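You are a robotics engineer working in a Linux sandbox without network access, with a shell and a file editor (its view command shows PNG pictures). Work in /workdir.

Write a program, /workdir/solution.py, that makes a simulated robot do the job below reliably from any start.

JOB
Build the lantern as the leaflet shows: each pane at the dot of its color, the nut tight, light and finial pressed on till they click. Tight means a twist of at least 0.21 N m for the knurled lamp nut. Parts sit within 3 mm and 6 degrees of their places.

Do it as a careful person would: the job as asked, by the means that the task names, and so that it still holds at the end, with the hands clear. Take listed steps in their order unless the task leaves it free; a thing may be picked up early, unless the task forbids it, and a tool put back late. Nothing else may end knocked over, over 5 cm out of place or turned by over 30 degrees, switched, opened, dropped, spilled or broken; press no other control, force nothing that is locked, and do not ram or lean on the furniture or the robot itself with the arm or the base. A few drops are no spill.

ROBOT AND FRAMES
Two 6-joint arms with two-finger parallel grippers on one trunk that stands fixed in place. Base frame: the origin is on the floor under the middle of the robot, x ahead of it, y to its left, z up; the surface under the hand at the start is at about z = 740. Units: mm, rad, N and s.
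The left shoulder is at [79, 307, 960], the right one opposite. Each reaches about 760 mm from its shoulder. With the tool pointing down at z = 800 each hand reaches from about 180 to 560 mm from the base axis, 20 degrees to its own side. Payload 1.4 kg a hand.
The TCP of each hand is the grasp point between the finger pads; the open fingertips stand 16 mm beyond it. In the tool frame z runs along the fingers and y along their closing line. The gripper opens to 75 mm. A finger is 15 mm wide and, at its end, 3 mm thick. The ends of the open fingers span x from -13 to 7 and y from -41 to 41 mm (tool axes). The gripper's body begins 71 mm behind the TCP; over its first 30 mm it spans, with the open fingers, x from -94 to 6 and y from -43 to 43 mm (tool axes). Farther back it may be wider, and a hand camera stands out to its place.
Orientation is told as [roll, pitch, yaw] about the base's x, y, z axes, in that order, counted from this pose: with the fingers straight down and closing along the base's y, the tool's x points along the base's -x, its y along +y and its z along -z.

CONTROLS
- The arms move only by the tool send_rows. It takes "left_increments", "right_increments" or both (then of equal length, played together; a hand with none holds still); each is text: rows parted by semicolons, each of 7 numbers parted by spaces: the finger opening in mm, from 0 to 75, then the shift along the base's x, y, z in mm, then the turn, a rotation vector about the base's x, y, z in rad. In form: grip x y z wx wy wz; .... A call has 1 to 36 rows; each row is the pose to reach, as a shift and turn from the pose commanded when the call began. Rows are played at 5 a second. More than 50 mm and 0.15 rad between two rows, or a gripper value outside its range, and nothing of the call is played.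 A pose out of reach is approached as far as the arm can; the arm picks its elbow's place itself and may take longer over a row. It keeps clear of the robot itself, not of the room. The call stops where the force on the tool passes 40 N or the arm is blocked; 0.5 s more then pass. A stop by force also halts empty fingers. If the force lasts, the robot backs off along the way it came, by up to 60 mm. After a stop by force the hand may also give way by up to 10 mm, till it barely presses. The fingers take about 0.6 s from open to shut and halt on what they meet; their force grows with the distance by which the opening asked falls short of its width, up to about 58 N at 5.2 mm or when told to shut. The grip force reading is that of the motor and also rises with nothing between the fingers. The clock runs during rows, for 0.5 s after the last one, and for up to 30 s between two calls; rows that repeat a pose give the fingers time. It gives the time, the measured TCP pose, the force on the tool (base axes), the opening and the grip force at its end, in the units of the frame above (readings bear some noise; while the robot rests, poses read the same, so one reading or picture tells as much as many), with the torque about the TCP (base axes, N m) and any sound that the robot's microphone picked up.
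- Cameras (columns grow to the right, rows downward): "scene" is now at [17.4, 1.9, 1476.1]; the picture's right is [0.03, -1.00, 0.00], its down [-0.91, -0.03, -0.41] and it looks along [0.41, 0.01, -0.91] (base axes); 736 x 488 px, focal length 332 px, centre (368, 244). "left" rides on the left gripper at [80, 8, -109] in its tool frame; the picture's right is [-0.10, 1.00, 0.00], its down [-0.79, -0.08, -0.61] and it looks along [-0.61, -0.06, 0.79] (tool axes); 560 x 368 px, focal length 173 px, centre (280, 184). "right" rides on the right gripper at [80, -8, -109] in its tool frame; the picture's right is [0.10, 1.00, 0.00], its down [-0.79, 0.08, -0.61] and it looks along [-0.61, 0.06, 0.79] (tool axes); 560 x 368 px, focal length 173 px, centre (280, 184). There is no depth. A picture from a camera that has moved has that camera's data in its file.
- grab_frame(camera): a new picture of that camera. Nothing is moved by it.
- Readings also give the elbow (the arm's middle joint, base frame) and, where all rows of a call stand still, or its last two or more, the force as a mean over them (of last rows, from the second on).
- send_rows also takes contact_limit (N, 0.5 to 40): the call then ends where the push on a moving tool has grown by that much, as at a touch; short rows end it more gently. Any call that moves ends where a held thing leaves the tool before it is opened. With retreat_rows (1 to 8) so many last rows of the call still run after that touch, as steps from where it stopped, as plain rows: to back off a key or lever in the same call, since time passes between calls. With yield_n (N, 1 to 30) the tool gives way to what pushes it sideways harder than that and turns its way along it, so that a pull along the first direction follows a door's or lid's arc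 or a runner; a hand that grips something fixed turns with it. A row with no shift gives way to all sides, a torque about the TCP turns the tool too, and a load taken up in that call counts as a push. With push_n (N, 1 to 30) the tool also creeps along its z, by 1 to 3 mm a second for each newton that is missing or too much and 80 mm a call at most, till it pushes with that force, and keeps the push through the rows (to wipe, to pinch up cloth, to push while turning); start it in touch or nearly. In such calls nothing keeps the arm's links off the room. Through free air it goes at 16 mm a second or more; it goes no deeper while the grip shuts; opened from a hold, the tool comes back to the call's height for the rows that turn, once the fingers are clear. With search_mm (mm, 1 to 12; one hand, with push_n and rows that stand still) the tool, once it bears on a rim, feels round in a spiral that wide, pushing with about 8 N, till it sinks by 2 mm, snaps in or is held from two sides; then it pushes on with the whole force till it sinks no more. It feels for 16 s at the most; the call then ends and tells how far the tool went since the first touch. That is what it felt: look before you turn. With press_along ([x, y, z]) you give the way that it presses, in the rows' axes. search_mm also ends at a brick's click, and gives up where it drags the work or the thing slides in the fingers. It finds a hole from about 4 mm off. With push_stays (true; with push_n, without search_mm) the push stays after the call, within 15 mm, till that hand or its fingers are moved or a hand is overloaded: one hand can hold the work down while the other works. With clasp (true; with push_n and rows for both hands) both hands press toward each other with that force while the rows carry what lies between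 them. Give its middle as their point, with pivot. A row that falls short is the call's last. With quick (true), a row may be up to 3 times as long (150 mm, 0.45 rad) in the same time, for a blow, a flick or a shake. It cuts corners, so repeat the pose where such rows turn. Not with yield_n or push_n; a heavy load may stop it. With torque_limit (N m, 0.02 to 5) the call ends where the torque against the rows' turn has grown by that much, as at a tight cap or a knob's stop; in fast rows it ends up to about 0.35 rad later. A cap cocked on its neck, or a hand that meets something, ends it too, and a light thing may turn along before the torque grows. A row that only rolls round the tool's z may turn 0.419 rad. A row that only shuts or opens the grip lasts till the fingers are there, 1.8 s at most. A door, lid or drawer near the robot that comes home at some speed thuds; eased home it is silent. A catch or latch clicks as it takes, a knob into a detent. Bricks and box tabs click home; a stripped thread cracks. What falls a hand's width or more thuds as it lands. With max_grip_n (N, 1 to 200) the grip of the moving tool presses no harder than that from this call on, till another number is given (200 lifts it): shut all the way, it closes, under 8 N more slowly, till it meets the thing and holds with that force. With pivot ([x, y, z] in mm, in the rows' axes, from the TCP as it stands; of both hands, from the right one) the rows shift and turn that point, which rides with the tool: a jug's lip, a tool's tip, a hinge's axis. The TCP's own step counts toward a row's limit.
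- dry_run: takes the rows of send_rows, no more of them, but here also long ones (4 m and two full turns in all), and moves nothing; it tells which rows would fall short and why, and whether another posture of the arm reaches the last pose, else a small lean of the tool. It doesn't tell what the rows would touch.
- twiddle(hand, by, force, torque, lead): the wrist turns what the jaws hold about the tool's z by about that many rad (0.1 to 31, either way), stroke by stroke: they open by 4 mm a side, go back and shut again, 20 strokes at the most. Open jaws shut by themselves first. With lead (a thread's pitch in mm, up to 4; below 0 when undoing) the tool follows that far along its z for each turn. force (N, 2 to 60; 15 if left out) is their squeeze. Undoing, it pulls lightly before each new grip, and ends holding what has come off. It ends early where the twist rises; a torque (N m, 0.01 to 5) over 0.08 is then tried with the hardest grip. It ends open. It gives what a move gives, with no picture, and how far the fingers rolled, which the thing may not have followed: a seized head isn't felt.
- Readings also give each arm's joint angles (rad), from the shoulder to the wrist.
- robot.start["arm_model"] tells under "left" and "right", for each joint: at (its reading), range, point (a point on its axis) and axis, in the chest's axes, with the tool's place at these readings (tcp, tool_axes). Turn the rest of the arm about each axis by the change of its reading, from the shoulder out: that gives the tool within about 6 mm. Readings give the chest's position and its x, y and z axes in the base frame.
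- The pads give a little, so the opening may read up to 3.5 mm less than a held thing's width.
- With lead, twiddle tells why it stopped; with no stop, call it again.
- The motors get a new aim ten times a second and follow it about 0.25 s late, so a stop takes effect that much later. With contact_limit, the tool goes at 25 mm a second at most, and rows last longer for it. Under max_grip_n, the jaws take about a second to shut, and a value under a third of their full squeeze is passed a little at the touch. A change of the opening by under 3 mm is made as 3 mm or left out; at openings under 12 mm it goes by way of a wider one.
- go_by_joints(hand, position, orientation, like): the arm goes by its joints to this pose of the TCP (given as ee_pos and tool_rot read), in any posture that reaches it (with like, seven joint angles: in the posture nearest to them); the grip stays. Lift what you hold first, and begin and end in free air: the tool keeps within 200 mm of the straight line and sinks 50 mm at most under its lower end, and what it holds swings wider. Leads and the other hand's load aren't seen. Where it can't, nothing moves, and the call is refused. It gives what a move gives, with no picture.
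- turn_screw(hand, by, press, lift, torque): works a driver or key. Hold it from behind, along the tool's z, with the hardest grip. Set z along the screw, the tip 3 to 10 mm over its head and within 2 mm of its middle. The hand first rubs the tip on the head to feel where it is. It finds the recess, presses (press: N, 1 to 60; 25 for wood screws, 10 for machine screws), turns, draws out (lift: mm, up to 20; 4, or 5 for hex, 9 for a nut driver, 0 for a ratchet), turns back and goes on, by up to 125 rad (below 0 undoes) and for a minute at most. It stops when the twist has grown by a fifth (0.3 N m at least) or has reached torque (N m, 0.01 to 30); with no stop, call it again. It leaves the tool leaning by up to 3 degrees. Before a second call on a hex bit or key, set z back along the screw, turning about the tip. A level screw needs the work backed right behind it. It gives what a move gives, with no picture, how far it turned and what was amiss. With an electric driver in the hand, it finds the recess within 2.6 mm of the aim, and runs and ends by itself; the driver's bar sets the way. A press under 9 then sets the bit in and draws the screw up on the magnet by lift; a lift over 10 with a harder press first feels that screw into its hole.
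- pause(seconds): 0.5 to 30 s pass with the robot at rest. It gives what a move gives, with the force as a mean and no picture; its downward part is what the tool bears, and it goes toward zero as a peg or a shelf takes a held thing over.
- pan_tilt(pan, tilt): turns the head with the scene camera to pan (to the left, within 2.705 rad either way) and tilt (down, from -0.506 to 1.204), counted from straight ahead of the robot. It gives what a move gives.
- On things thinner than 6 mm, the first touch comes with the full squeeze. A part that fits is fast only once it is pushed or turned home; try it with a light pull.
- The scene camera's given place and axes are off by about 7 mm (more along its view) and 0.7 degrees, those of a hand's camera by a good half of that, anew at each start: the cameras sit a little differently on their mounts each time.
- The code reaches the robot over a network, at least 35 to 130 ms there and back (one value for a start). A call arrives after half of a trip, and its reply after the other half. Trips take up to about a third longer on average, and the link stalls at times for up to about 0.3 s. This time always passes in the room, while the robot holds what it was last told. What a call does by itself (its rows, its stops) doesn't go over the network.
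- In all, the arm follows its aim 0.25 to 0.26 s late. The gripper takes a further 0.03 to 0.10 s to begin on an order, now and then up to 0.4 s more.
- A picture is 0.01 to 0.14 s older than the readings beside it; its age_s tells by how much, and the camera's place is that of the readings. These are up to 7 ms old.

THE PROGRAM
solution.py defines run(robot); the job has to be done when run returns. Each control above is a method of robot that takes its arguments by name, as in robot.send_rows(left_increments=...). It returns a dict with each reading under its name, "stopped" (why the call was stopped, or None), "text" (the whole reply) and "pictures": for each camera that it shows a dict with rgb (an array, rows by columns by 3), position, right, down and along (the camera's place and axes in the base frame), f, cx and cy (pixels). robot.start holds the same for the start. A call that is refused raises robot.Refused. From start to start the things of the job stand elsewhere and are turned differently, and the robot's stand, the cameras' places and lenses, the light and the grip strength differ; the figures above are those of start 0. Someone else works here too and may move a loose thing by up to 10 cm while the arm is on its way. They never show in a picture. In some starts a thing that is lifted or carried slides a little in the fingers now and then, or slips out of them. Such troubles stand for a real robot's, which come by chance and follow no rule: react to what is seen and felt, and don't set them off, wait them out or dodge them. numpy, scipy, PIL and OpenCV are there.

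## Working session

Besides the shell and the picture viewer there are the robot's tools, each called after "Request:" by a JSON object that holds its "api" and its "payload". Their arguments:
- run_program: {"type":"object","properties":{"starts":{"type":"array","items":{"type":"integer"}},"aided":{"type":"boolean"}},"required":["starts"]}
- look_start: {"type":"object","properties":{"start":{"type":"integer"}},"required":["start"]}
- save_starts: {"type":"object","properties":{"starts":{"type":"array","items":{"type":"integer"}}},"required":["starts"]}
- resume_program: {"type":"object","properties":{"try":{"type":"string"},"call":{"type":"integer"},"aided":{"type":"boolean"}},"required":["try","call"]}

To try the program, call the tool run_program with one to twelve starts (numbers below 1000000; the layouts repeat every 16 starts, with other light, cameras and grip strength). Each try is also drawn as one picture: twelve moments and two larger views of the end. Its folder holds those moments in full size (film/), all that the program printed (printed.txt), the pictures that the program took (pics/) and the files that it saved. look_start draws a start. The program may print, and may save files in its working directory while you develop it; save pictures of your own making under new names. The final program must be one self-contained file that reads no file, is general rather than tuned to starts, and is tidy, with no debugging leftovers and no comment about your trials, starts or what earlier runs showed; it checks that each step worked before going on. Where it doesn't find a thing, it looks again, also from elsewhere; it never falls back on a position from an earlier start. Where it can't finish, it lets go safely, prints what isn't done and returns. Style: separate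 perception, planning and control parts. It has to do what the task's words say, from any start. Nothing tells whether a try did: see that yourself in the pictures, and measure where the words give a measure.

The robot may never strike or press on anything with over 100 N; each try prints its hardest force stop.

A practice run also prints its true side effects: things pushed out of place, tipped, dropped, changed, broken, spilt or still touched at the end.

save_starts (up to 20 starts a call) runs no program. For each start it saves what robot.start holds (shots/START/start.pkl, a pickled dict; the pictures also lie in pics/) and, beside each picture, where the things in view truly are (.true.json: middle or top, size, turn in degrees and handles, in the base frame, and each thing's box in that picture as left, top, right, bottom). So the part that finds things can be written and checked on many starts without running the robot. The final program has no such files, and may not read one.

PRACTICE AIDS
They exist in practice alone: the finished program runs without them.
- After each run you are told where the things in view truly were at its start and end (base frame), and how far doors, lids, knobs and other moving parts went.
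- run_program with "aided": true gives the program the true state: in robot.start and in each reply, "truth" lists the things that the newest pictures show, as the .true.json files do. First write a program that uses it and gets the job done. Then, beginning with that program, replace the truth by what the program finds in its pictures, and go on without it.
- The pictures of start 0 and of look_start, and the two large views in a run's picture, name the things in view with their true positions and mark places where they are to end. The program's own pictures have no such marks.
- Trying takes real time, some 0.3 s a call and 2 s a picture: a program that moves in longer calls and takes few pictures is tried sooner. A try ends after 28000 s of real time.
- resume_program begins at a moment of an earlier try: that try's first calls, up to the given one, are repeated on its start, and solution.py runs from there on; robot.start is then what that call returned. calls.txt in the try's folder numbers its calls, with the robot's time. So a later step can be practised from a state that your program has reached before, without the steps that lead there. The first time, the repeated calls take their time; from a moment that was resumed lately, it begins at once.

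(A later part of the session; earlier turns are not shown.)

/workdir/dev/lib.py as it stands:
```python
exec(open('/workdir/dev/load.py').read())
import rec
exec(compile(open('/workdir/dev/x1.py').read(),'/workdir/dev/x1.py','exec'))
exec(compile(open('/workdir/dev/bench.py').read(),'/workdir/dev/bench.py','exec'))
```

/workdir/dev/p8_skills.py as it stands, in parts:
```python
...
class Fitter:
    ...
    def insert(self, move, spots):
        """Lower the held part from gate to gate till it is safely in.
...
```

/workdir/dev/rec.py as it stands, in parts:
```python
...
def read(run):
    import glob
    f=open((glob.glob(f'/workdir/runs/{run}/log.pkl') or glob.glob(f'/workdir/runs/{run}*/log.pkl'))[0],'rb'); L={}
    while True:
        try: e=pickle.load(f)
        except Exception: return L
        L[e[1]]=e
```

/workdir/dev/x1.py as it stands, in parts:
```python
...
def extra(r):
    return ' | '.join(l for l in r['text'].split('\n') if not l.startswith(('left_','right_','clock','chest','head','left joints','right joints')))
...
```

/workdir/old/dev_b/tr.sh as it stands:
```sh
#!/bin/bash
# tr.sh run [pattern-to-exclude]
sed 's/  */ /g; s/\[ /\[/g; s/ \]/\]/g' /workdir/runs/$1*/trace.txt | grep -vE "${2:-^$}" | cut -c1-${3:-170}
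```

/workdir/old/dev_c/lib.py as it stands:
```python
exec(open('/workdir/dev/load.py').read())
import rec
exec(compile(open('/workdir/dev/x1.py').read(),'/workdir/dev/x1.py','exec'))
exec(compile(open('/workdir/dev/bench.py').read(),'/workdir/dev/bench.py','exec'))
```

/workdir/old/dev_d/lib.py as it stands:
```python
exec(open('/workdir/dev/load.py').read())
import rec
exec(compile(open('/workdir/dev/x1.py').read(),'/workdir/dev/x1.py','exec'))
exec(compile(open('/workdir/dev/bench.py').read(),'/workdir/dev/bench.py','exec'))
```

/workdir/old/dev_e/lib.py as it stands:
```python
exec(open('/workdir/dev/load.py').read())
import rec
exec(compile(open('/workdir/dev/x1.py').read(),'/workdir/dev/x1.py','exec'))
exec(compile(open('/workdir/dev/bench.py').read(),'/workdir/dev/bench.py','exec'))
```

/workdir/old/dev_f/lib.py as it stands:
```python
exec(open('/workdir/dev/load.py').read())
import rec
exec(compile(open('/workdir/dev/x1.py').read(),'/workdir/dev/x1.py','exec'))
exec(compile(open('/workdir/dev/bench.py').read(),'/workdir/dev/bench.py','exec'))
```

```bash
cd /workdir; cat dev/exp1.py; cat dev/devrun.py; cat dev/build.py; cat dev/x1.py; cat dev/p2_arm.py
```

```text
POST=[( [0.716, 0.439, 1.427, 0.992, 0.353, -0.832] , [30.0, -0.3, 78.9] ),
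( [0.481, 0.709, 1.093, 0.909, 0.701, -0.955] , [64.8, -0.2, 60.1] ),
( [0.892, 0.755, 0.987, 1.197, -0.883, 1.35] , [70.2, 0.5, 56.3] ),
( [0.931, 0.489, 1.353, 0.915, -0.187, 0.457] , [33.3, -0.7, 78.2] )]
def run(robot):
    robot=begin(robot); job=Job(robot); W=job.world; arm=W.arms[1]; lk=arm.model.linkage
    for a,tip in POST:
        a=np.array(a); a[0]=-0.1; tip=np.array(tip); T=arm.model.tool(a)
        job.mover.go(arm,shifted(T,UP*15),30,[T])
        def rep(tag,a0=None):
            note(tag,apply(arm.pose,tip)-apply(T,tip),'' if a0 is None else ((arm.angles-a0)*1000).round(1))
        def down(drops,**o):
            a0=arm.angles; p0=apply(arm.pose,tip); arm.send(arm.model.joints(np.array([shifted(arm.pose,-UP*d) for d in drops]))[0],**o)
            note('   down',drops[-1],list(o),apply(arm.pose,tip)-p0,((arm.angles-a0)*1000).round(1))
        for k in range(2): arm.come_down(T); rep('land')
        for variant in range(4):
            if variant%2==0: job.link.call('pause',seconds=3); rep('paused')
            o=dict(contact_limit=10) if variant<2 else {}
            for drops in ([1.5,3.2,3.5],[1.5,3.2,3.5],[2,4,6,7]): down(drops,**o)
            arm.come_down(T); rep('land'); arm.come_down(T); rep('land')
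        arm.rise(20)
def run(robot):
    robot=begin(robot); job=Job(robot); job.PATIENCE=4
    try:
        job.prepare(); steps=job.steps; failed=0
        for places in steps:
            job.steps=[places]
            try: job.build()
            except Exception:
                note(traceback.format_exc()); failed+=1
                if failed>1: break
                job.draw_back()
        job.steps=steps
    except Exception: note(traceback.format_exc())
    job.finish(); note('END',job.link.readings.get('clock'))
"""build.py dev|final: one self-contained solution.py"""
import sys,glob,ast,re
src=''.join(open(f).read() for f in sorted(glob.glob('/workdir/dev/p[0-9]*.py')))
if sys.argv[1]=='final':
    lines=src.split('\n'); kill=set()
    for n in ast.walk(ast.parse(src)):
        if isinstance(n,ast.Expr) and isinstance(n.value,ast.Call) and getattr(n.value.func,'id','') in('note','dump','checkpoint'): kill|=set(range(n.lineno-1,n.end_lineno))
    src=open('/workdir/dev/head.txt').read()+'\n'.join(l for i,l in enumerate(lines) if i not in kill)
else:
    src="import os\nos.environ['OMP_NUM_THREADS']=os.environ['OPENBLAS_NUM_THREADS']='1'\nimport pickle,glob,time,sys,types\n_m=sys.modules['lib']=types.ModuleType('lib'); __name__='lib'\n"+src+open('/workdir/dev/rec.py').read()+open('/workdir/dev/x1.py').read().replace('rec.Recorder','Recorder')+open('/workdir/dev/'+(sys.argv[2] if len(sys.argv)>2 else 'devrun.py')).read()+'_m.__dict__.update(globals())\nfor _c in list(globals().values()):\n    if isinstance(_c,type) and issubclass(_c,tuple): _c.__module__="lib"\n'
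compile(src,'solution.py','exec'); open('/workdir/solution.py','w').write(src); print(len(src.split('\n')),'lines')
"""dev harness: logging, dumps, checkpoints"""
import io,traceback
_R=[None]
def note(*a):
    if _R[0]: _R[0].note(*[np.round(x,2) if isinstance(x,(np.ndarray,float)) else x for x in a])
def begin(robot,n=0):
    _R[0]=rec.Recorder(robot,n); return _R[0]
def brief(arm,r=None):
    r=r or arm.link.readings; h=arm.name
    return 'F %s T %s gap %.1f/%.0f %s'%(np.round(r.get(h+'_mean force',r[h+'_wrist_force']),1),np.round(r[h+'_ft_torque'],2),arm.gap,r[h+'_grip_force'],extra(r))
def extra(r):
    return ' | '.join(l for l in r['text'].split('\n') if not l.startswith(('left_','right_','clock','chest','head','left joints','right joints')))
class _P(pickle.Pickler):
    def persistent_id(s,o):
        if isinstance(o,Link): return ('link',)
        if isinstance(o,Shape):
            for k,v in SHAPES.items():
                if v is o: return ('shape',k)
        if isinstance(o,View): return ('view',)
class _U(pickle.Unpickler):
    link=None
    def persistent_load(s,p): return s.link if p[0]=='link' else SHAPES[p[1]] if p[0]=='shape' else None
    def find_class(s,m,n): return globals()[n] if m in('lib','__main__','solution',__name__) else super().find_class(m,n)
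def _dumps(o):
    b=io.BytesIO()
    try: _P(b).dump(o)
    except Exception as e: note('PICKLE',e)
    return b.getvalue()
def _loads(b,link=None): u=_U(io.BytesIO(b)); u.link=link; return u.load()
def dump(tag,W,arm,views,**kw):
    if _R[0] and _R[0].robot.__class__.__name__!='Mock':
        d=dict(tag=tag,n=_R[0].n,things=W.standing(),kind=arm.load and arm.load.kind,in_tool=arm.in_tool,side=arm.side,gaps=(arm.gap,W.other(arm).gap),
               mounts=(arm.model.mount(),W.other(arm).model.mount()),poses=[v.pose for v in views],tools=[v.tool for v in views],**kw)
        with open('dumps.pkl','ab') as f: pickle.dump(_dumps(d),f)
def checkpoint(job,why=''):
    if _R[0]:
        rd={k:v for k,v in job.link.readings.items() if k!='pictures'}
        with open('cks.pkl','ab') as f: pickle.dump((_R[0].n,_dumps(job),rd,why),f)
        if _R[0].robot.__class__.__name__!='Mock': note('checkpoint')
def loads(path):
    f=open(path,'rb')
    while True:
        try: yield pickle.load(f)
        except EOFError: return
def rundir(run): return sorted(glob.glob(f'/workdir/runs/{run}') or glob.glob(f'/workdir/runs/{run}*')+glob.glob(f'/workdir/mruns/{run}*'))[0]
def restore(robot,run,n=None):
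    C=list(loads(rundir(run)+'/cks.pkl')); c=[c for c in C if c[0]==n or c[3]==n][0]
    if robot is None: robot=type('R',(),dict(start=c[2]))
    job=_loads(c[1],Link(robot)); job.scout.views=[]; return job


# =============================================================================
# Model of the robot. Its joints are turn, shoulder, elbow, wrist pitch, wrist yaw and roll.
# =============================================================================

SIDES = {"left": 1, "right": -1}
TOOL_DOWN = np.diag([-1.0, 1.0, -1.0])


def tool_pose(position, yaw=0.0, tilt=0.0):
    """The tool with its closing line level, pointing down and tilted toward the heading yaw."""
    return frame(position, rotation(UP * yaw) @ rotation((0, -tilt, 0)) @ TOOL_DOWN)


class Linkage:
    """Closed-form kinematics of one arm; every method takes stacks of poses or joints."""

    SHOULDER_OUT, UPPER, FORE, WRIST = 20.0, 264.0, (-60.0, 245.0), 74.0
    WRIST_TO_TCP = np.array([44.0, 0.0, 166.4])
    LOW = np.array([-2.55, -1.536, 0.035, -1.536, -1.536, -2.059])
    HIGH = np.array([2.55, 2.059, 3.054, 1.536, 1.536, 2.059])
    GUARD = np.array([(x, side * y, z, radius) for side in (-1, 1) for x, y, z, radius in (
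        (0, 40, 14, 20), (-74, 46, -58, 27), (-8, 46, -58, 27), (-90, 40, -86, 12), (92, 0, -122, 20), (-44, 0, -166, 40))])

    def __init__(self, side, chest):
        self.root = np.asarray(chest, float) + (60.0, 300.0 * side, 0.0)

    def joints(self, poses, offsets=0.0):
        """Joint angles, and how far (rad) they are from the nearest limit; below 0 out of reach."""
        axes = poses[..., :3, :3]
        wrist = poses[..., :3, 3] - axes @ self.WRIST_TO_TCP - self.root
        turn = np.arctan2(wrist[..., 1], wrist[..., 0])
        out = np.stack([np.cos(turn), np.sin(turn), np.zeros_like(turn)], axis=-1)
        along = axes[..., 2]
        pitch = np.arctan2((along * out).sum(axis=-1), along[..., 2])
        pitch = np.where(pitch < -0.5, pitch + 2 * math.pi, pitch)
        yaw = np.arcsin(np.clip(np.cross(out, along)[..., 2], -1, 1))
        across = out * np.cos(pitch)[..., None] - UP * np.sin(pitch)[..., None]
        roll = np.arctan2(-(across * axes[..., 1]).sum(axis=-1), (across * axes[..., 0]).sum(axis=-1))
        u = np.hypot(wrist[..., 0], wrist[..., 1]) - self.SHOULDER_OUT - self.WRIST * np.sin(pitch)
        z = wrist[..., 2] - self.WRIST * np.cos(pitch)
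        fore = math.hypot(*self.FORE)
        cosine = (u * u + z * z - self.UPPER ** 2 - fore ** 2) / (2 * self.UPPER * fore)
        bend = np.arccos(np.clip(cosine, -1, 1))
        shoulder = np.arctan2(u, z) - np.arctan2(fore * np.sin(bend), self.UPPER + fore * np.cos(bend))
        elbow = bend - math.atan2(*self.FORE)
        angles = np.stack([turn, shoulder, elbow, pitch - shoulder - elbow, yaw, roll], axis=-1) - offsets
        margin = np.minimum(angles - self.LOW, self.HIGH - angles).min(axis=-1)
        return angles, np.minimum(margin, np.minimum(bend - 0.3, (1 - cosine) * 4))

    def chain(self, angles):
        """The tool's pose, and each joint's axis and a point on it."""
        turn, shoulder, elbow, wrist, yaw, roll = np.moveaxis(np.asarray(angles, float), -1, 0)[..., None]
        out = np.concatenate([np.cos(turn), np.sin(turn), np.zeros_like(turn)], axis=-1)
        side = np.cross(UP, out)

        def pitched(angle):
            return out * np.cos(angle) - UP * np.sin(angle), out * np.sin(angle) + UP * np.cos(angle)

        points = [self.root + 0 * out, self.root + self.SHOULDER_OUT * out]
        points.append(points[-1] + self.UPPER * pitched(shoulder)[1])
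        across, along = pitched(shoulder + elbow)
        points.append(points[-1] + self.FORE[0] * across + self.FORE[1] * along)
        across, along = pitched(shoulder + elbow + wrist)
        points += [points[-1] + self.WRIST * along] * 2
        z = along * np.cos(yaw) + side * np.sin(yaw)
        x = across * np.cos(roll) + np.cross(z, across) * np.sin(roll)
        poses = np.zeros(x.shape[:-1] + (4, 4))
        poses[..., :3, :3] = np.stack([x, np.cross(z, x), z], axis=-1)
        poses[..., :3, 3] = points[-1] + poses[..., :3, :3] @ self.WRIST_TO_TCP
        poses[..., 3, 3] = 1
        return poses, np.stack([UP + 0 * out, side, side, side, -across, z], axis=-2), np.stack(points, axis=-2)

    def body_clearance(self, angles):
        """How far the hand is from where the robot stops it for the sake of its own stand and shoulders."""
        tools = self.chain(np.atleast_2d(angles))[0]
        x, y, z = np.moveaxis(self.GUARD[:, :3] @ tools[:, :3, :3].transpose(0, 2, 1) + tools[:, None, :3, 3], -1, 0)
        stand = np.stack([x - 153, np.abs(y) - 430, z - 860])
        shoulder = np.stack([np.hypot(x - 60, np.abs(y) - 300) - 55, z - 1010])
        return (np.minimum(*(np.linalg.norm(np.maximum(beyond, 0), axis=0) for beyond in (stand, shoulder)))
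                - self.GUARD[:, 3]).min(axis=1)


class Calibration:
    """Where hand and camera truly are, given the readings; learnt from sightings of the base.

    Its values are six joint offsets, six joints' give under the arm's weight (rad per N m),
    the error of the camera's mount and the error of the arm's root.
    """

    MOUNTS = {1: frame((80, 7.7, -108.6), (-0.49664, -0.54734, 1.6017)),
              -1: frame((80, -7.7, -108.6), (-0.53356, -0.48354, 1.41522))}
    GIVE = np.array([0.0, 0.03, 0.06, 0.35, 0.7, 0.3]) * DEG
    SPREAD = np.r_[np.array([0.6, 0.6, 0.6, 2.5, 2.5, 2.5, 0.01, 0.03, 0.04, 0.15, 0.2, 0.2]) * DEG,
                   2.2, 2.2, 4.0, 0.004, 0.004, 0.004, 15, 15, 10, 0.01, 0.012, 0.015]
    NOISE = np.array([0.5, 0.5, 0.5, 0.002, 0.002, 0.002])

    def __init__(self, side, chest):
        self.side, self.linkage = side, Linkage(side, chest)
        self.values = np.zeros(len(self.SPREAD))
        self.whitening = np.diag(1 / self.SPREAD)
        self.expected = self.values.copy()
        self.sightings = []

    def mount(self, values=None):
        values = self.values if values is None else values
        return self.MOUNTS[self.side] @ frame(values[12:15], values[15:18])

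    def _root(self, values):
        return shifted(turned_about(np.eye(4), self.linkage.root, values[21:24]), values[18:21])

    def _weight_torques(self, angles):
        tool, axes, points = self.linkage.chain(angles)
        gripper = tool[..., :3, 3] + tool[..., :3, :3] @ (-40.0, 0.0, -95.0)
        centres = np.concatenate([(points[..., :5, :] + points[..., 1:, :]) / 2, gripper[..., None, :]], axis=-2)
        weights = np.triu(np.tile([0.0, 1.4, 1.0, 0.45, 0.4, 0.7], (6, 1))) * 9.81e-3
        levers = weights @ centres - weights.sum(axis=1)[:, None] * points
        return (axes * np.cross(UP, levers)).sum(axis=-1)

    def chain(self, angles, values=None):
        """The true pose of the tool and places of the joints at these joint readings."""
        values = self.values if values is None else values
        bent = angles + values[:6] + (self.GIVE + values[6:12]) * self._weight_torques(angles)
        tool, _, points = self.linkage.chain(bent)
        root = self._root(values)
        return root @ tool, apply(root, points)

    def tool(self, angles):
        return self.chain(angles)[0]

    def joints(self, poses):
        """The joint readings that bring the tool to these true poses, and their margins."""
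        angles, margin = self.linkage.joints(inverse(self._root(self.values)) @ poses, self.values[:6])
        return angles - (self.GIVE + self.values[6:12]) * self._weight_torques(angles), margin

    def set_mount(self, values, covariance):
        floor = np.diag([0.3, 0.3, 0.5, 0.002, 0.002, 0.002]) ** 2
        self.values[12:18] = self.expected[12:18] = values
        self.whitening[12:18, 12:18] = np.linalg.cholesky(np.linalg.inv(covariance + floor)).T

    def learn(self, angles, seen, true):
        """Take in that a thing at the pose true was seen at the pose seen in the camera."""
        self.sightings.append((angles, inverse(seen), true))
        angles, back, true = (np.array(column) for column in zip(*self.sightings))

        def misses(values):
            error = np.linalg.inv(true) @ self.chain(angles, values)[0] @ self.mount(values) @ np.linalg.inv(back)
            return np.c_[error[:, :3, 3], Rotation.from_matrix(error[:, :3, :3]).as_rotvec()] / self.NOISE

        for _ in range(2):
            miss = misses(self.values)
            weights = 1 / np.sqrt(1 + (miss ** 2).sum(axis=1, keepdims=True) / 30)
            slopes = np.column_stack([((misses(self.values + step) - miss) * weights).ravel() / step.max()
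                                      for step in np.diag(self.SPREAD * 1e-3)])
            wanted = np.r_[-(miss * weights).ravel(), self.whitening @ (self.expected - self.values)]
            self.values += np.linalg.lstsq(np.vstack([slopes, self.whitening]) * self.SPREAD, wanted,
                                           rcond=None)[0] * self.SPREAD


class Hand:
    """The gripper's form in the tool's axes."""

    OPEN = 75.0
    PINCH = np.array([0.0, 0.0, 10.0])
    LEVELS = np.array([16, 8, 0, -10, -25, -40, -53])
    THICKNESS = {-1: np.array([2.4, 3.9, 5.3, 7.0, 13.1, 19.4, 24.8]),
                 1: np.array([2.2, 3.9, 5.5, 7.6, 14.4, 21.4, 25.6])}
    NEAR_EDGE = {-1: 6.0 + (16 - LEVELS) * 0.0014, 1: 6.0 - (16 - LEVELS) * 0.027}
    FAR_EDGE = np.array([-6.6, -13.0, -19.8, -27.7, -39.9, -52.0, -63.0])

    @classmethod
    def _fingers(cls, side, gap):
        """For each finger, three of its edges from the tip upward."""
        for finger in (-1, 1):
            way = finger * side
            back = np.c_[cls.NEAR_EDGE[finger], way * (gap / 2 + cls.THICKNESS[finger]), cls.LEVELS]
            face = np.c_[cls.NEAR_EDGE[finger], np.full(7, way * gap / 2), cls.LEVELS]
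            far = np.c_[cls.FAR_EDGE, way * (gap / 2 + np.maximum(0, -cls.LEVELS) * 0.04), cls.LEVELS]
            yield back, face, far

    @classmethod
    def outline(cls, side, gap):
        """The fingers' edges as the hand's own camera sees them."""
        shape = Shape()
        for back, face, far in cls._fingers(side, gap):
            for edge in (back, far[:5]):
                for a, b in zip(edge, edge[1:]):
                    shape.line(a, b, 2.0)
            shape.line(face[0], back[0], 0.6)
        return shape

    @classmethod
    @functools.lru_cache(maxsize=64)
    def shape(cls, side, gap):
        """Solids that hide things."""
        shape = Shape()
        for edges, levels in itertools.product(cls._fingers(side, gap), ([0, 3], [3, 6])):
            shape.solid(np.vstack([edge[levels] for edge in edges]))
        reach = max(43.0, gap / 2 + 27)
        shape.box((-76, -reach, -72), (9, reach, -53)).box((-94, -45, -101), (7, 45, -71))
        return shape.prism(regular_polygon(33, 12, centre=(-44, 0)), -200, -101)

    @classmethod
    @functools.lru_cache(maxsize=64)
    def balls(cls, gap):
        """Balls (x, y, z, radius) that fill the hand."""
        balls = []
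        for z, count in ((14.5, 3), (8, 3), (0, 4), (-9, 4), (-19, 4), (-31, 4), (-45, 3), (-60, 3)):
            radius = np.interp(-z, -cls.LEVELS, cls.THICKNESS[1]) / 2 + 0.5
            for x in np.linspace(7 - radius, np.interp(-z, -cls.LEVELS, cls.FAR_EDGE) + radius, count):
                balls += [(x, way * (gap / 2 + radius - 0.5), z, radius) for way in (-1, 1)]
        balls += [(x, y, -64, 12) for x in (-62, -34, -5) for y in (-32, -11, 11, 32)]
        balls += [(x, y, -85, 17) for x in (-80, -56, -32, -8) for y in (-30, -10, 10, 30)]
        balls += [(-44, 0, z, 35) for z in (-115, -140)]
        balls += [(x, y, z, 8) for x, z in ((-70, -59), (-88, -77)) for y in (-38, -24, -10, 0, 10, 24, 38)]
        balls += [(-68, way * (gap / 2 + out), -62, 12) for way in (-1, 1) for out in (4, 20)]
        balls += [(x, 0, -122, 12) for x in (5, 25, 45, 65)] + [(84, y, -116, 14) for y in (-9, 9)]
        return np.array(balls, float)
```

```bash
cd /workdir; cat dev/tr.sh; cat tmp/a5.py; dev/tr.sh 032_start34 'XXXX' 190 | awk '$1>=262 && $1<=345' | cut -c1-200 | head -120
```

```text
#!/bin/bash
# tr.sh run [pattern-to-exclude] [width]
f=$(ls -d /workdir/runs/$1/trace.txt /workdir/mruns/$1/trace.txt 2>/dev/null)
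[ -z "$f" ] && f=$(ls -d /workdir/runs/$1*/trace.txt /workdir/mruns/$1*/trace.txt 2>/dev/null)
sed 's/  */ /g; s/\[ /\[/g; s/ \]/\]/g' $f | grep -vE "${2:-^$}" | cut -c1-${3:-170}
import sys; sys.path.insert(0,'/workdir/dev')
from lib import *
def sheet(run,ns,half=(95,75),sc=3):
    rows=[]
    for d in cases(run,'measure'):
        if d['n'] not in ns: continue
        vs=scene(d); mount=d['mounts'][0]
        seen=fit_load(vs,d['kind'],d['in_tool'],mount,d['landmarks'],d['things'],d['slide'])
        held=Thing(d['kind'],seen.tool@seen.in_tool)
        print(d['n'],seen.part,seen.marks,held.pose[:3,3])
        rows.append(np.hstack([overlay(v,[held],d['things']+[held],sc,half,held.middle+UP*(15 if d['kind']=='pane' else 0),label=d['n']) for v in vs]))
    cv2.imwrite('tmp/o.png',np.vstack(rows))
if __name__=='__main__': sheet(sys.argv[1],[int(x) for x in sys.argv[2:]])
```

```bash
cd /workdir; dev/tr.sh 032_start34 'XXXX' 190 | grep -n "blocked" | head -20; dev/tr.sh 032_start34 'XXXX' 190 | head -3
```

```text
301:[263] blocked 1 Gate(height=96.0, tolerance=0.7)
324:[280] blocked 2 Gate(height=96.0, tolerance=0.7)
346:[296] blocked 3 Gate(height=96.0, tolerance=0.7)
367:[311] blocked 4 Gate(height=96.0, tolerance=0.7)
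386:[324] blocked 5 Gate(height=96.0, tolerance=0.7)
407:[339] blocked 6 Gate(height=96.0, tolerance=0.7)
431:[356] blocked 7 Gate(height=96.0, tolerance=0.7)
526:[439] blocked 1 Gate(height=96.0, tolerance=0.7)
571:[477] blocked 1 Gate(height=96.0, tolerance=0.7)
596:[496] blocked 2 Gate(height=96.0, tolerance=0.7)
893:[776] blocked 1 Gate(height=10.5, tolerance=0.5)
[0] mount left 0.89 [0.11 -3.21 4.08]
[0] mount right 0.87 [-2.95 -2.72 0.45]
[0] go [('left', 1, 8), ('right', 1, 8)]
```

```bash
cd /workdir; dev/tr.sh 032_start34 'XXXX' 150 | sed -n '283,432p' | grep -v settle | cut -c1-150; python tmp/a5.py 032_start34 275 291
```

```text
[248] own 0.52 [113] [-0.16 0.09 -0.11 0. -0. -0.]
[250] shut [-0.24 -1.05 0.22] F [0.4 0.2 3.2] T [0.06 0.13 0.04] gap 3.2/56 
[251] go [('left', 2, 12), ('right', 3, 22)]
[254] fit [0.49 0.77 0.6 0.67] [100 114 1017 699] sd [0.27 0.18 0.29]
[254] measure 0.65 0.6 slid [1.01 0.14 0.] dG [-1.88 -0.34 -0.23 0. 0.02 -0.] drift [0.29 -0.45 -0.15]
[254] align 96 [-4.72 -1.07 13.1] [-1.75 0.58 0.19]
[258] fit [0.56 0.71 0.6 0.66] [100 114 968 671] sd [0.26 0.18 0.31]
[258] measure 0.65 0.6 slid [0.16 0.1 0.] dG [-0.02 -0.05 0.23 0. -0. -0.] drift [0.41 -0.35 0.51]
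[258] align 96 [0.44 0.49 1.07] [0.24 -0.21 0.]
[259] stopped: stopped in row 6 (right hand): the force on the tool changed by as much as was asked; the commanded pose now lies on the row's line, as
[259] sank [2.39 4.12 96.69] F [-7.4 -5. -2.2] T [0.08 0.01 0.] gap 3.2/56 stopped in row 6 (right hand): the force on the tool changed by as much as 
[260] felt [0.94 4.83 94.41] F [0.2 -0.1 7.1] T [0.15 -0.05 0.03] gap 3.2/56 the right tool went since the first touch: [-2.5, -2.7, -1.8]
[261] stopped: stopped in row 7 (right hand): the force on the tool changed by as much as was asked; the commanded pose now lies on the row's line, as
[263] fit [0.6 0.7 0.58 0.57] [100 111 893 660] sd [0.24 0.16 0.31]
[263] measure 0.66 0.57 slid [-0.44 1.12 -0.] dG [-0.47 -0.16 -1.76 0. -0. 0.] drift [1.63 -0.81 0.98]
[263] at [9.21 11.26 97.29]
[263] blocked 1 Gate(height=96.0, tolerance=0.7)
[263] align 96 [9.21 11.26 -2.21] [4.67 -3.98 0.35]
[270] fit [0.6 0.71 0.59 0.67] [99 113 980 653] sd [0.25 0.18 0.3]
[270] measure 0.66 0.59 slid [0.47 -0.76 -0.] dG [-0.01 -0.16 -0.21 0. 0. -0.01] drift [0.45 0.05 0.66]
[270] align 96 [-1.17 1.25 0.67] [-0.19 -0.25 0.47]
[275] fit [0.56 0.71 0.58 0.66] [99 114 975 643] sd [0.26 0.19 0.3]
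[275] measure 0.65 0.58 slid [0.09 -0.06 -0.] dG [-0.09 0.05 -0.16 -0. 0. -0.] drift [0.56 -0.14 0.43]
[275] align 96 [-0.43 0.18 -1.42] [0.03 -0.1 0.01]
[276] stopped: stopped in row 5 (right hand): the force on the tool changed by as much as was asked; the commanded pose now lies on the row's line, as
[276] sank [2.45 4.8 98.85] F [-6.4 -4.4 -2.9] T [0.11 0. 0.01] gap 3.2/56 stopped in row 5 (right hand): the force on the tool changed by as much as 
[277] felt [3.26 12.9 95.99] F [-0.1 -0.4 7.] T [0.26 -0.14 0.05] gap 3.2/56 the right tool went since the first touch: [-1.0, 4.4, -0.7]
[278] stopped: stopped in row 4 (right hand): the force on the tool changed by as much as was asked; the commanded pose now lies on the row's line, as
[280] fit [0.52 0.71 0.57 0.57] [100 110 874 659] sd [0.24 0.17 0.31]
[280] measure 0.63 0.57 slid [-0.36 0.96 0.] dG [0.21 0.27 0.32 -0. -0.01 0.] drift [1.58 -0.45 0.59]
[280] at [5.87 15.11 97.09]
[280] blocked 2 Gate(height=96.0, tolerance=0.7)
[280] go [('left', 1, 16)]
[283] fit [0.54 0.61 0.6 0.52] [99 111 880 745] sd [0.28 0.19 0.34]
[283] measure 0.58 0.52 slid [0.5 -0. 0.] dG [0.04 -0.05 -0.27 0. 0.01 0.] drift [2.19 -0.65 0.7]
[283] align 96 [6.37 14.84 -1.86] [3.1 -1.92 0.65]
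[287] fit [0.53 0.59 0.59 0.6] [99 113 985 733] sd [0.28 0.19 0.32]
[287] measure 0.57 0.59 slid [0.56 -1.02 -0.] dG [-0.25 -0.22 0.06 0. -0. -0.] drift [1.07 -0.09 0.65]
[287] align 96 [-1.93 1.87 -0.14] [0.26 -0.1 0.05]
[291] fit [0.6 0.67 0.6 0.59] [99 113 982 743] sd [0.27 0.18 0.31]
[291] measure 0.65 0.59 slid [0.19 -0.03 -0.] dG [0.01 0.08 -0.25 -0. 0. 0.] drift [1.01 -0.26 0.46]
[291] align 96 [-0.16 -0.95 0.15] [-0.22 -0.29 -0.24]
[292] stopped: stopped in row 5 (right hand): the force on the tool changed by as much as was asked; the commanded pose now lies on the row's line, as
[292] sank [1.96 3.06 99.11] F [-7.1 -3.9 -3.2] T [0.09 -0.02 -0.01] gap 3.2/56 stopped in row 5 (right hand): the force on the tool changed by as muc
[293] felt [3.11 11.69 96.15] F [0. -0.4 7.] T [0.2 -0.08 0.02] gap 3.2/56 the right tool went since the first touch: [-1.6, 4.2, -0.7]
[294] stopped: stopped in row 5 (right hand): the force on the tool changed by as much as was asked; the commanded pose now lies on the row's line, as
[296] fit [0.59 0.65 0.6 0.53] [99 111 864 737] sd [0.27 0.18 0.34]
[296] measure 0.63 0.53 slid [-0.61 0.79 0.] dG [0.24 0.2 0.18 -0. -0. 0.01] drift [2.22 -0.78 0.9]
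[296] at [8.29 16.52 97.33]
[296] blocked 3 Gate(height=96.0, tolerance=0.7)
[296] align 96 [7.8 15.88 -2.17] [3.85 -2.66 0.09]
[300] fit [0.51 0.6 0.59 0.53] [99 113 975 736] sd [0.28 0.19 0.33]
[300] measure 0.57 0.53 slid [0.22 -0.8 -0.] dG [-0.32 -0.34 0.45 0. 0. -0.] drift [1. -0.4 0.76]
[300] align 96 [-1. 1.77 -1.16] [-0.4 -0.27 0.13]
[306] fit [0.51 0.6 0.6 0.54] [99 113 973 738] sd [0.28 0.18 0.33]
[306] measure 0.57 0.54 slid [-0.08 0.26 -0.] dG [-0.04 -0.16 -0.16 0. 0. -0.] drift [1.4 -0.7 0.94]
[306] align 96 [0.16 -0.11 -0.28] [-0.09 -0.23 0.24]
[307] stopped: stopped in row 5 (right hand): the force on the tool changed by as much as was asked; the commanded pose now lies on the row's line, as
[307] sank [2.9 4.56 99.1] F [-7.3 -4.8 -2.4] T [0.06 0.01 0.] gap 3.2/56 stopped in row 5 (right hand): the force on the tool changed by as much as w
[308] felt [-1.49 8.07 96.61] F [-0.2 -0.5 7.2] T [0.26 -0.02 0.04] gap 3.2/56 the right tool went since the first touch: [-4.7, 0.1, -1.9]
[309] stopped: stopped in row 7 (right hand): the force on the tool changed by as much as was asked; the commanded pose now lies on the row's line, as
[311] fit [0.59 0.63 0.61 0.53] [99 111 856 716] sd [0.27 0.18 0.33]
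[311] measure 0.62 0.53 slid [-0.29 0.85 0.] dG [0.19 0.41 -0.4 -0.01 -0. 0.] drift [2.23 -0.91 0.77]
[311] at [5.36 15.31 96.97]
[311] blocked 4 Gate(height=96.0, tolerance=0.7)
[311] align 96 [6.14 15.45 -2.53] [4.95 -3.17 0.87]
[315] fit [0.58 0.6 0.6 0.59] [99 113 989 739] sd [0.28 0.19 0.32]
[315] measure 0.6 0.59 slid [0.35 -0.78 -0.] dG [-0.12 -0.28 -0. 0. -0. -0.01] drift [1.36 -0.19 0.59]
[315] align 96 [-0.56 0.96 0.47] [-0.34 -0.39 0.37]
[319] fit [0.53 0.62 0.59 0.6] [99 113 983 742] sd [0.27 0.19 0.32]
[319] measure 0.58 0.59 slid [0.11 -0.05 -0.] dG [0.06 -0.03 0.05 0. -0. -0.] drift [1.21 -0.38 0.41]
[319] align 96 [-0.4 -0.75 0.51] [-0.2 0.09 0.05]
[320] stopped: stopped in row 4 (right hand): the force on the tool changed by as much as was asked; the commanded pose now lies on the row's line, as
[320] sank [0.84 3.02 99.08] F [-7.3 -4.9 -2.1] T [0.09 0.01 0.01] gap 3.2/56 stopped in row 4 (right hand): the force on the tool changed by as much 
[321] felt [2.58 4.42 94.52] F [-0.4 -0.3 7.1] T [0.29 0.02 0.] gap 3.2/56 the right tool went since the first touch: [0.5, -4.0, -2.1]
[322] stopped: stopped in row 7 (right hand): the force on the tool changed by as much as was asked; the commanded pose now lies on the row's line, as
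[324] fit [0.57 0.6 0.59 0.51] [99 111 841 729] sd [0.27 0.19 0.35]
[324] measure 0.6 0.51 slid [-0.46 0.7 -0.] dG [-0.1 0.49 0.07 -0.01 0. 0.] drift [2. -0.75 0.85]
[324] at [8.53 16.29 96.03]
[324] blocked 5 Gate(height=96.0, tolerance=0.7)
[324] align 96 [7.86 16.72 -3.47] [6.4 -2.34 1.17]
[328] fit [0.6 0.6 0.59 0.59] [99 113 979 750] sd [0.26 0.17 0.31]
[328] measure 0.61 0.59 slid [0.6 -0.59 -0.] dG [-0.04 -0.18 -0.22 0. -0. -0.] drift [1.25 -0.18 0.38]
[328] align 96 [-0.71 1.02 -0.6] [0.21 -0.44 -0.02]
[334] fit [0.6 0.58 0.6 0.59] [99 113 978 745] sd [0.27 0.17 0.33]
[334] measure 0.59 0.59 slid [0.08 -0.21 -0.] dG [-0.01 -0.09 0.24 0. -0. 0.] drift [1.12 -0.28 0.53]
[334] align 96 [-0.91 0.2 -0.94] [0.1 -0.05 -0.09]
[335] stopped: stopped in row 5 (right hand): the force on the tool changed by as much as was asked; the commanded pose now lies on the row's line, as
[335] sank [2.22 5.24 99.09] F [-7.7 -5.7 -3.2] T [0.1 -0.01 -0.01] gap 3.2/56 stopped in row 5 (right hand): the force on the tool changed by as much
[336] felt [0.61 5.18 95.99] F [0.3 -0.2 7.1] T [0.25 0. 0.07] gap 3.2/56 the right tool went since the first touch: [-3.6, -3.1, -1.3]
[337] stopped: stopped in row 7 (right hand): the force on the tool changed by as much as was asked; the commanded pose now lies on the row's line, as
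[339] fit [0.59 0.67 0.58 0.51] [99 111 865 745] sd [0.27 0.19 0.35]
[339] measure 0.64 0.51 slid [-0.41 0.64 0.] dG [-0.02 0.2 -0.13 -0. 0. 0.01] drift [2.15 -0.82 0.67]
[339] at [9. 14.38 96.65]
[339] blocked 6 Gate(height=96.0, tolerance=0.7)
[339] align 96 [9.21 13.61 -2.85] [5.07 -3.32 0.41]
[343] fit [0.49 0.58 0.6 0.51] [99 113 980 729] sd [0.28 0.18 0.34]
[343] measure 0.54 0.51 slid [0.09 -0.44 -0.] dG [-0.1 -0.49 0.76 0.01 -0. -0.] drift [1.45 -0.57 0.84]
[343] align 96 [-0.17 0.86 -0.75] [0.07 -0.44 0.04]
[346] fit [0.56 0.6 0.59 0.53] [99 113 982 736] sd [0.27 0.18 0.32]
[346] measure 0.59 0.53 slid [0.33 -0.25 -0.] dG [-0.14 0.23 -0.17 -0. 0. -0.] drift [1.03 -0.4 0.84]
[346] align 96 [-1.54 0.59 -0.51] [-0.15 0.36 -0.05]
[351] fit [0.51 0.62 0.58 0.5] [99 113 980 739] sd [0.28 0.19 0.34]
[351] measure 0.58 0.5 slid [0.09 -0. 0.] dG [0.01 -0.19 -0.15 0. 0. 0.] drift [1.04 -0.56 0.74]
[351] align 96 [-0.06 -0.86 0.1] [-0.09 -0.13 -0.1]
[352] stopped: stopped in row 6 (right hand): the force on the tool changed by as much as was asked; the commanded pose now lies on the row's line, as
[352] sank [1.75 4.41 98.98] F [-6.3 -4.5 -2.4] T [0.07 0. -0.02] gap 3.2/56 stopped in row 6 (right hand): the force on the tool changed by as much a
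[353] felt [-1.08 7.91 96.9] F [0.2 -0. 7.] T [0.18 -0.1 0.] gap 3.2/56 the right tool went since the first touch: [-5.2, 0.5, -1.2]
[354] stopped: stopped in row 5 (right hand): the force on the tool changed by as much as was asked; the commanded pose now lies on the row's line, as
[356] fit [0.61 0.69 0.61 0.52] [99 111 902 736] sd [0.27 0.16 0.35]
[356] measure 0.66 0.52 slid [-0.71 0.97 0.] dG [0.19 0.22 -0.13 -0. -0. 0.] drift [2.36 -1.21 0.56]
[356] at [5.79 10.45 97.82]
[356] blocked 7 Gate(height=96.0, tolerance=0.7)
[356] TROUBLE the pane does not go in
275 0.6479891317862051 0.5828239581336273 [358.757  12.422 862.825]
291 0.6504963009856468 0.5874679606337969 [359.907  11.549 864.318]
```

View /workdir/tmp/o.png

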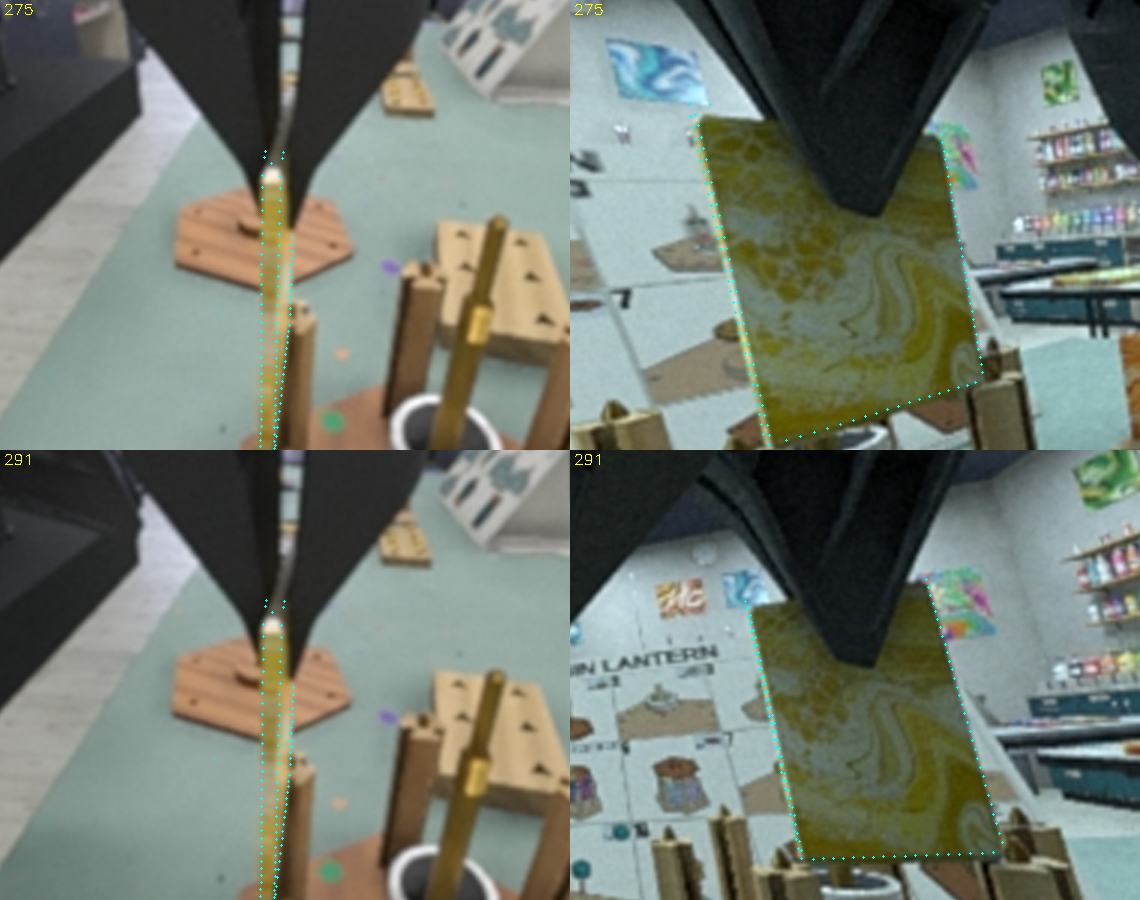

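```bash
cd /workdir; cat tmp/a4.py; python tmp/a4.py 032_start34 273 279 right | cut -c1-260; cat > tmp/a7.py <<'E'
import sys; sys.path.insert(0,'/workdir/dev')
from lib import *
R=rec.read(sys.argv[1])
for n in map(int,sys.argv[2:]):
    print(n,R[n][0],{k:(v if len(str(v))<300 else str(v)[:300]) for k,v in R[n][2].items()}); print(extra(R[n][3]))
E
python tmp/a7.py 032_start34 276
```

```text
import sys; sys.path.insert(0,'/workdir/dev')
from lib import *
def show(run,a,b,h):
    L=rec.read(run)
    for n in range(a,b+1):
        name,_,kw,r=L[n]
        if name=='grab_frame': continue
        if not isinstance(r,dict): print(n,name,r); continue
        rows=kw.get(h+'_increments','').split(';')
        print(n,name,{k:v for k,v in kw.items() if 'incr' not in k},len(rows),np.round([float(x) for x in rows[-1].split()],2))
        print('    ',r[h+'_ee_pos'],r[h+'_tool_rot'],r[h+'_joint angles'],'F',r[h+'_wrist_force'],r[h+'_ft_torque'],r[h+'_finger_gap'],extra(r)[:260])
if __name__=='__main__': show(sys.argv[1],int(sys.argv[2]),int(sys.argv[3]),sys.argv[4])
273 send_rows {} 8 [ 0.   -0.14 -0.57 -0.91 -0.   -0.   -0.  ]
     [361.1, -1.6, 940.3] [0.026, -0.445, 1.59] [0.716, 0.447, 0.0, 1.431, 0.986, 1.216, -0.831] F [-4.8, -4.0, -0.6] [-0.03, 0.11, -0.04] 3.2 
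276 send_rows {'contact_limit': 10} 25 [   0.     -0.46    0.49 -100.35   -0.      0.      0.  ]
     [363.6, 1.9, 940.9] [0.019, -0.459, 1.595] [0.716, 0.45, 0.0, 1.429, 0.97, 1.21, -0.829] F [-6.4, -4.4, -2.9] [0.11, 0.0, 0.01] 3.2 stopped in row 5 (right hand): the force on the tool changed by as much as was asked; the commanded pose now lies on the ro
277 send_rows {'search_mm': 4, 'push_n': 5, 'press_along': [-0.0027, 0.0066, -1.0]} 3 [ 0.  0. -0. -0. -0.  0.  0.]
     [362.9, 7.9, 937.6] [-0.008, -0.485, 1.622] [0.726, 0.431, 0.0, 1.477, 0.908, 1.204, -0.831] F [-4.5, -5.3, 7.0] [0.26, -0.14, 0.05] 3.2 the right tool went since the first touch: [-1.0, 4.4, -0.7]
278 send_rows {'contact_limit': 10} 24 [  0.    -0.47   0.47 -98.28  -0.     0.     0.  ]
     [363.9, 10.2, 938.7] [-0.016, -0.499, 1.625] [0.726, 0.429, 0.0, 1.478, 0.894, 1.197, -0.831] F [-2.5, -2.6, 2.1] [0.09, 0.02, 0.03] 3.2 stopped in row 4 (right hand): the force on the tool changed by as much as was asked; the commanded pose now lies on t
276 send_rows {'right_increments': '0.0000 -0.0417 -0.0234 -1.5150 -0.0001 0.0002 -0.0000;0.0000 -0.0464 -0.0124 -3.2168 -0.0001 0.0002 -0.0000;0.0000 -0.0514 -0.0008 -5.0187 -0.0001 0.0002 -0.0000;0.0000 -0.0572 0.0119 -7.0210 -0.0001 0.0002 -0.0000;0.0000 -0.0660 0.0309 -10.0247 -0.0002 0.0002 -0.0000;0.0000 -0.0813 0.0620 -15.0318 ', 'contact_limit': 10}
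stopped in row 5 (right hand): the force on the tool changed by as much as was asked; the commanded pose now lies on the row's line, as far along as the tool got
```

```bash
cd /workdir; cat tmp/pb.py | head -40; for r in runs/032_*; do dev/tr.sh $(basename $r) XXXX 400 | awk '/MOVE/{k=$4} /sank/{ if (match($0,/stopped in row [0-9]+/)) { s=substr($0,RSTART+15,RLENGTH-15); split($0,a,"]"); print k, "row", s, a[2], a[3] } }' ; done | sort -k1,1 -k3,3n | awk '$1=="pane"' | cut -c1-90
```

```text
import sys,re,glob,collections,numpy as np,cv2
R=[]
for f in sorted(sum([glob.glob(f'/workdir/runs/{r}*/trace.txt') for r in sys.argv[1:]],[])):
    L=[re.sub(r' +',' ',l).replace('[ ','[') for l in open(f)]; kind=None
    for i,l in enumerate(L):
        br=[np.array(x.split(),float) for x in re.findall(r'\[([-0-9.e+ ]*)\]',l)[1:]]
        if 'MOVE' in l:
            a=l.split(); kind=a[3]; arm=a[4]; tilt=float(a[7]); to=br[1]; first=True
            if kind in('light','tube'): c=to
            stage='stage' in l
        if kind=='pane' and ' align 96' in l: al,rot=br
        if kind=='pane' and ' sank ' in l and not stage and to[2]>760:
            n=(to-c)[:2]; n/=np.linalg.norm(n); w=np.array([-n[1],n[0]]); root=np.array([60,300 if arm=='left' else -300])
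            if w@(to[:2]-root)<0: w=-w
            side=round(np.degrees(np.arctan2(n[1],n[0]))/60)%6
            R.append((al[:2]@w,al[:2]@n,al[2],rot[2],rot[:2]@n,rot[:2]@w,br[0][2]>80,side,tilt,first,br[0][:2]@w,br[0][:2]@n,arm=='left')); first=False
R=np.array(R,float); b=R[:,6]>0
np.set_printoptions(precision=2,suppress=True,linewidth=200)
print(len(R),b.mean(),'first',b[R[:,9]>0].mean(),'later',b[R[:,9]==0].mean())
for k,name in enumerate(['w','n','z','yaw','rot n','rot w']):
    q=np.percentile(R[:,k],[0,20,40,60,80,100]); print(name,q,np.array([b[(R[:,k]>=a)&(R[:,k]<=c)].mean() for a,c in zip(q,q[1:])]))
for s in range(6):
    m=(R[:,7]==s)&(R[:,9]>0); print('side',s,m.sum(),b[m].mean().round(2),'left',R[m,12].mean().round(2),'tilt',R[m,8].mean().round(),'blocked swing',R[(R[:,7]==s)&b][:,10:12].mean(0),'free end',R[(R[:,7]==s)&~b][:,10:12].mean(0))
im=np.full((600,600,3),255,np.uint8); cv2.line(im,(300,0),(300,600),(200,200,200)); cv2.line(im,(0,300),(600,300),(200,200,200))
for r in R: cv2.putText(im,str(int(r[7])),(int(296+r[0]*200),int(304-r[1]*200)),0,0.45,(0,0,255) if r[6] else (0,150,0),1)
cv2.imwrite('tmp/o.png',im)
pane row 4  sank [-1.59 -1.26 91.7  F [6.6 9.9 2.5
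pane row 4  sank [0.84 3.02 99.08  F [-7.3 -4.9 -2.1
pane row 5  sank [-1.17 -1.22 92.01  F [8.7 6.6 1.2
pane row 5  sank [1.26 1.57 97.45  F [-5.1 -4.9 -2.
pane row 5  sank [1.96 3.06 99.11  F [-7.1 -3.9 -3.2
pane row 5  sank [2.22 5.24 99.09  F [-7.7 -5.7 -3.2
pane row 5  sank [2.45 4.8 98.85  F [-6.4 -4.4 -2.9
pane row 5  sank [2.72 4.72 98.6  F [-7.2 -4.7 -3.3
pane row 5  sank [2.9 4.56 99.1  F [-7.3 -4.8 -2.4
pane row 6  sank [1.08 1.91 96.47  F [-8. -2.2 -3.
pane row 6  sank [1.75 4.41 98.98  F [-6.3 -4.5 -2.4
pane row 6  sank [2.39 4.12 96.69  F [-7.4 -5. -2.2
pane row 6  sank [3.02 2.9 98.15  F [-8.2 -2.8 -2.6
pane row 6  sank [3.46 1.72 96.78  F [-6.9 -5.1 -2.6
pane row 7  sank [1.3 3.98 97.84  F [-6.5 -7.7 -3.4
pane row 7  sank [2.17 4.45 96.27  F [-8. -2.3 -2.5
pane row 7  sank [2.59 4.89 96.69  F [-7.4 -5.4 -2.8
pane row 7  sank [3.86 1.6 97.96  F [-7. -7.9 -2.5
pane row 7  sank [4.42e+00 5.00e-02 9.56e+01  F [-5.8 -7.9 -3.
pane row 7  sank [5.86 3.2 96.37  F [-10.2 -2.7 -3.1
pane row 8  sank [3.01 -0.48 93.15  F [-5.7 -8.5 -2.7
pane row 8  sank [3.3 -4.42 92.55  F [-7.1 -8.2 -3.4
pane row 8  sank [3.79 6.64 96.66  F [-8.6 -5.6 -2.4
pane row 8  sank [3.91 -0.93 94.9  F [-7.2 -7.4 -3.4
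pane row 8  sank [4.26 10.01 95.87  F [-7.4 -3.6 -2.9
pane row 8  sank [5.88 2.1 96.37  F [-4.9 -7.1 -2.7
pane row 8  sank [6.09 -0.83 95.98  F [-6. -6.1 -2.6
pane row 8  sank [9.87 -0.99 97.11  F [-5.5 -9.3 -2.1
pane row 9  sank [7.74 12.69 95.63  F [-8. -5.7 -3.2
pane row 14  sank [12.95 -8.03 69.31  F [0.9 -2.4 -0.1
pane row 25  sank [-0.02 0.11 1.03  F [-1.7 -2. 2.3
pane row 25  sank [-0.24 1.86 3.78  F [-2.4 -0.8 1.3
pane row 25  sank [0.44 1.17 0.46  F [4.2 2.6 3.2
pane row 25  sank [0.96 0.59 1.6  F [-4.4 -2.6 1.2
pane row 25  sank [3.06 0.32 1.25  F [-1.4 0.7 0.4
```

```bash
cd /workdir; dev/tr.sh 032_start34 'XXXX' 150 | grep -E "checkpoint|MOVE" | sed -n '14,24p'; cat dev/rec.py; ls runs | tail -5
```

```text
[178] checkpoint
[178] MOVE carry post left 0.65 tilt 35.0 from [531.62 214.84 763.3] to [359.97 -23.04 764.] clock 290.7
[196] checkpoint
[196] MOVE carry post left 0.38 tilt 35.0 from [538.58 262.93 763.3] to [359.72 46.67 764.] clock 318.1
[218] checkpoint
[218] MOVE carry post left 0.3 tilt 35.0 from [526.31 166.53 763.3] to [419.41 80.58 764.] clock 354.2
[244] checkpoint
[244] MOVE carry pane right 3.3 tilt 25.0 from [485.58 -327.48 746.] to [359.56 12.06 764.] stage clock 408.6
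[356] checkpoint
[374] checkpoint
[374] MOVE carry pane right 3.53 tilt 25.0 from [481.21 -326.31 746.] to [390.4 64.44 764.] stage clock 695.0
"""dev: recording proxy"""
import pickle,time,numpy as np
class Recorder:
    def __init__(s,robot,n=0):
        s.robot=robot; s.start=robot.start; s.Refused=robot.Refused; s.n=n; s.f=open('log.pkl','wb'); s.t=open('trace.txt','w',buffering=1); s.last=robot.start; s.t0=time.time()
        pickle.dump(('start',n,{},robot.start),s.f)
    def note(s,*a):
        print('[%d]'%s.n,*a,file=s.t)
    def __getattr__(s,name):
        def call(**kw):
            s.n+=1
            try: r=getattr(s.robot,name)(**kw)
            except s.Refused as e:
                s.note('REFUSED',name,e); raise
            pickle.dump((name,s.n,kw,r),s.f); s.f.flush()
            if 'clock' in r: s.last=r
            if r.get('stopped'): s.note('stopped:',r['stopped'])
            for l in r.get('text','').split('\n'):
                if 'sound' in l or 'heard' in l: s.note(l)
            return r
        return call
def read(run):
    import glob
    f=open((glob.glob(f'/workdir/runs/{run}/log.pkl') or glob.glob(f'/workdir/runs/{run}*/log.pkl'))[0],'rb'); L={}
    while True:
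        try: e=pickle.load(f)
        except Exception: return L
        L[e[1]]=e
032_start37
032_start38
032_start42
033_start31
033_start34
```

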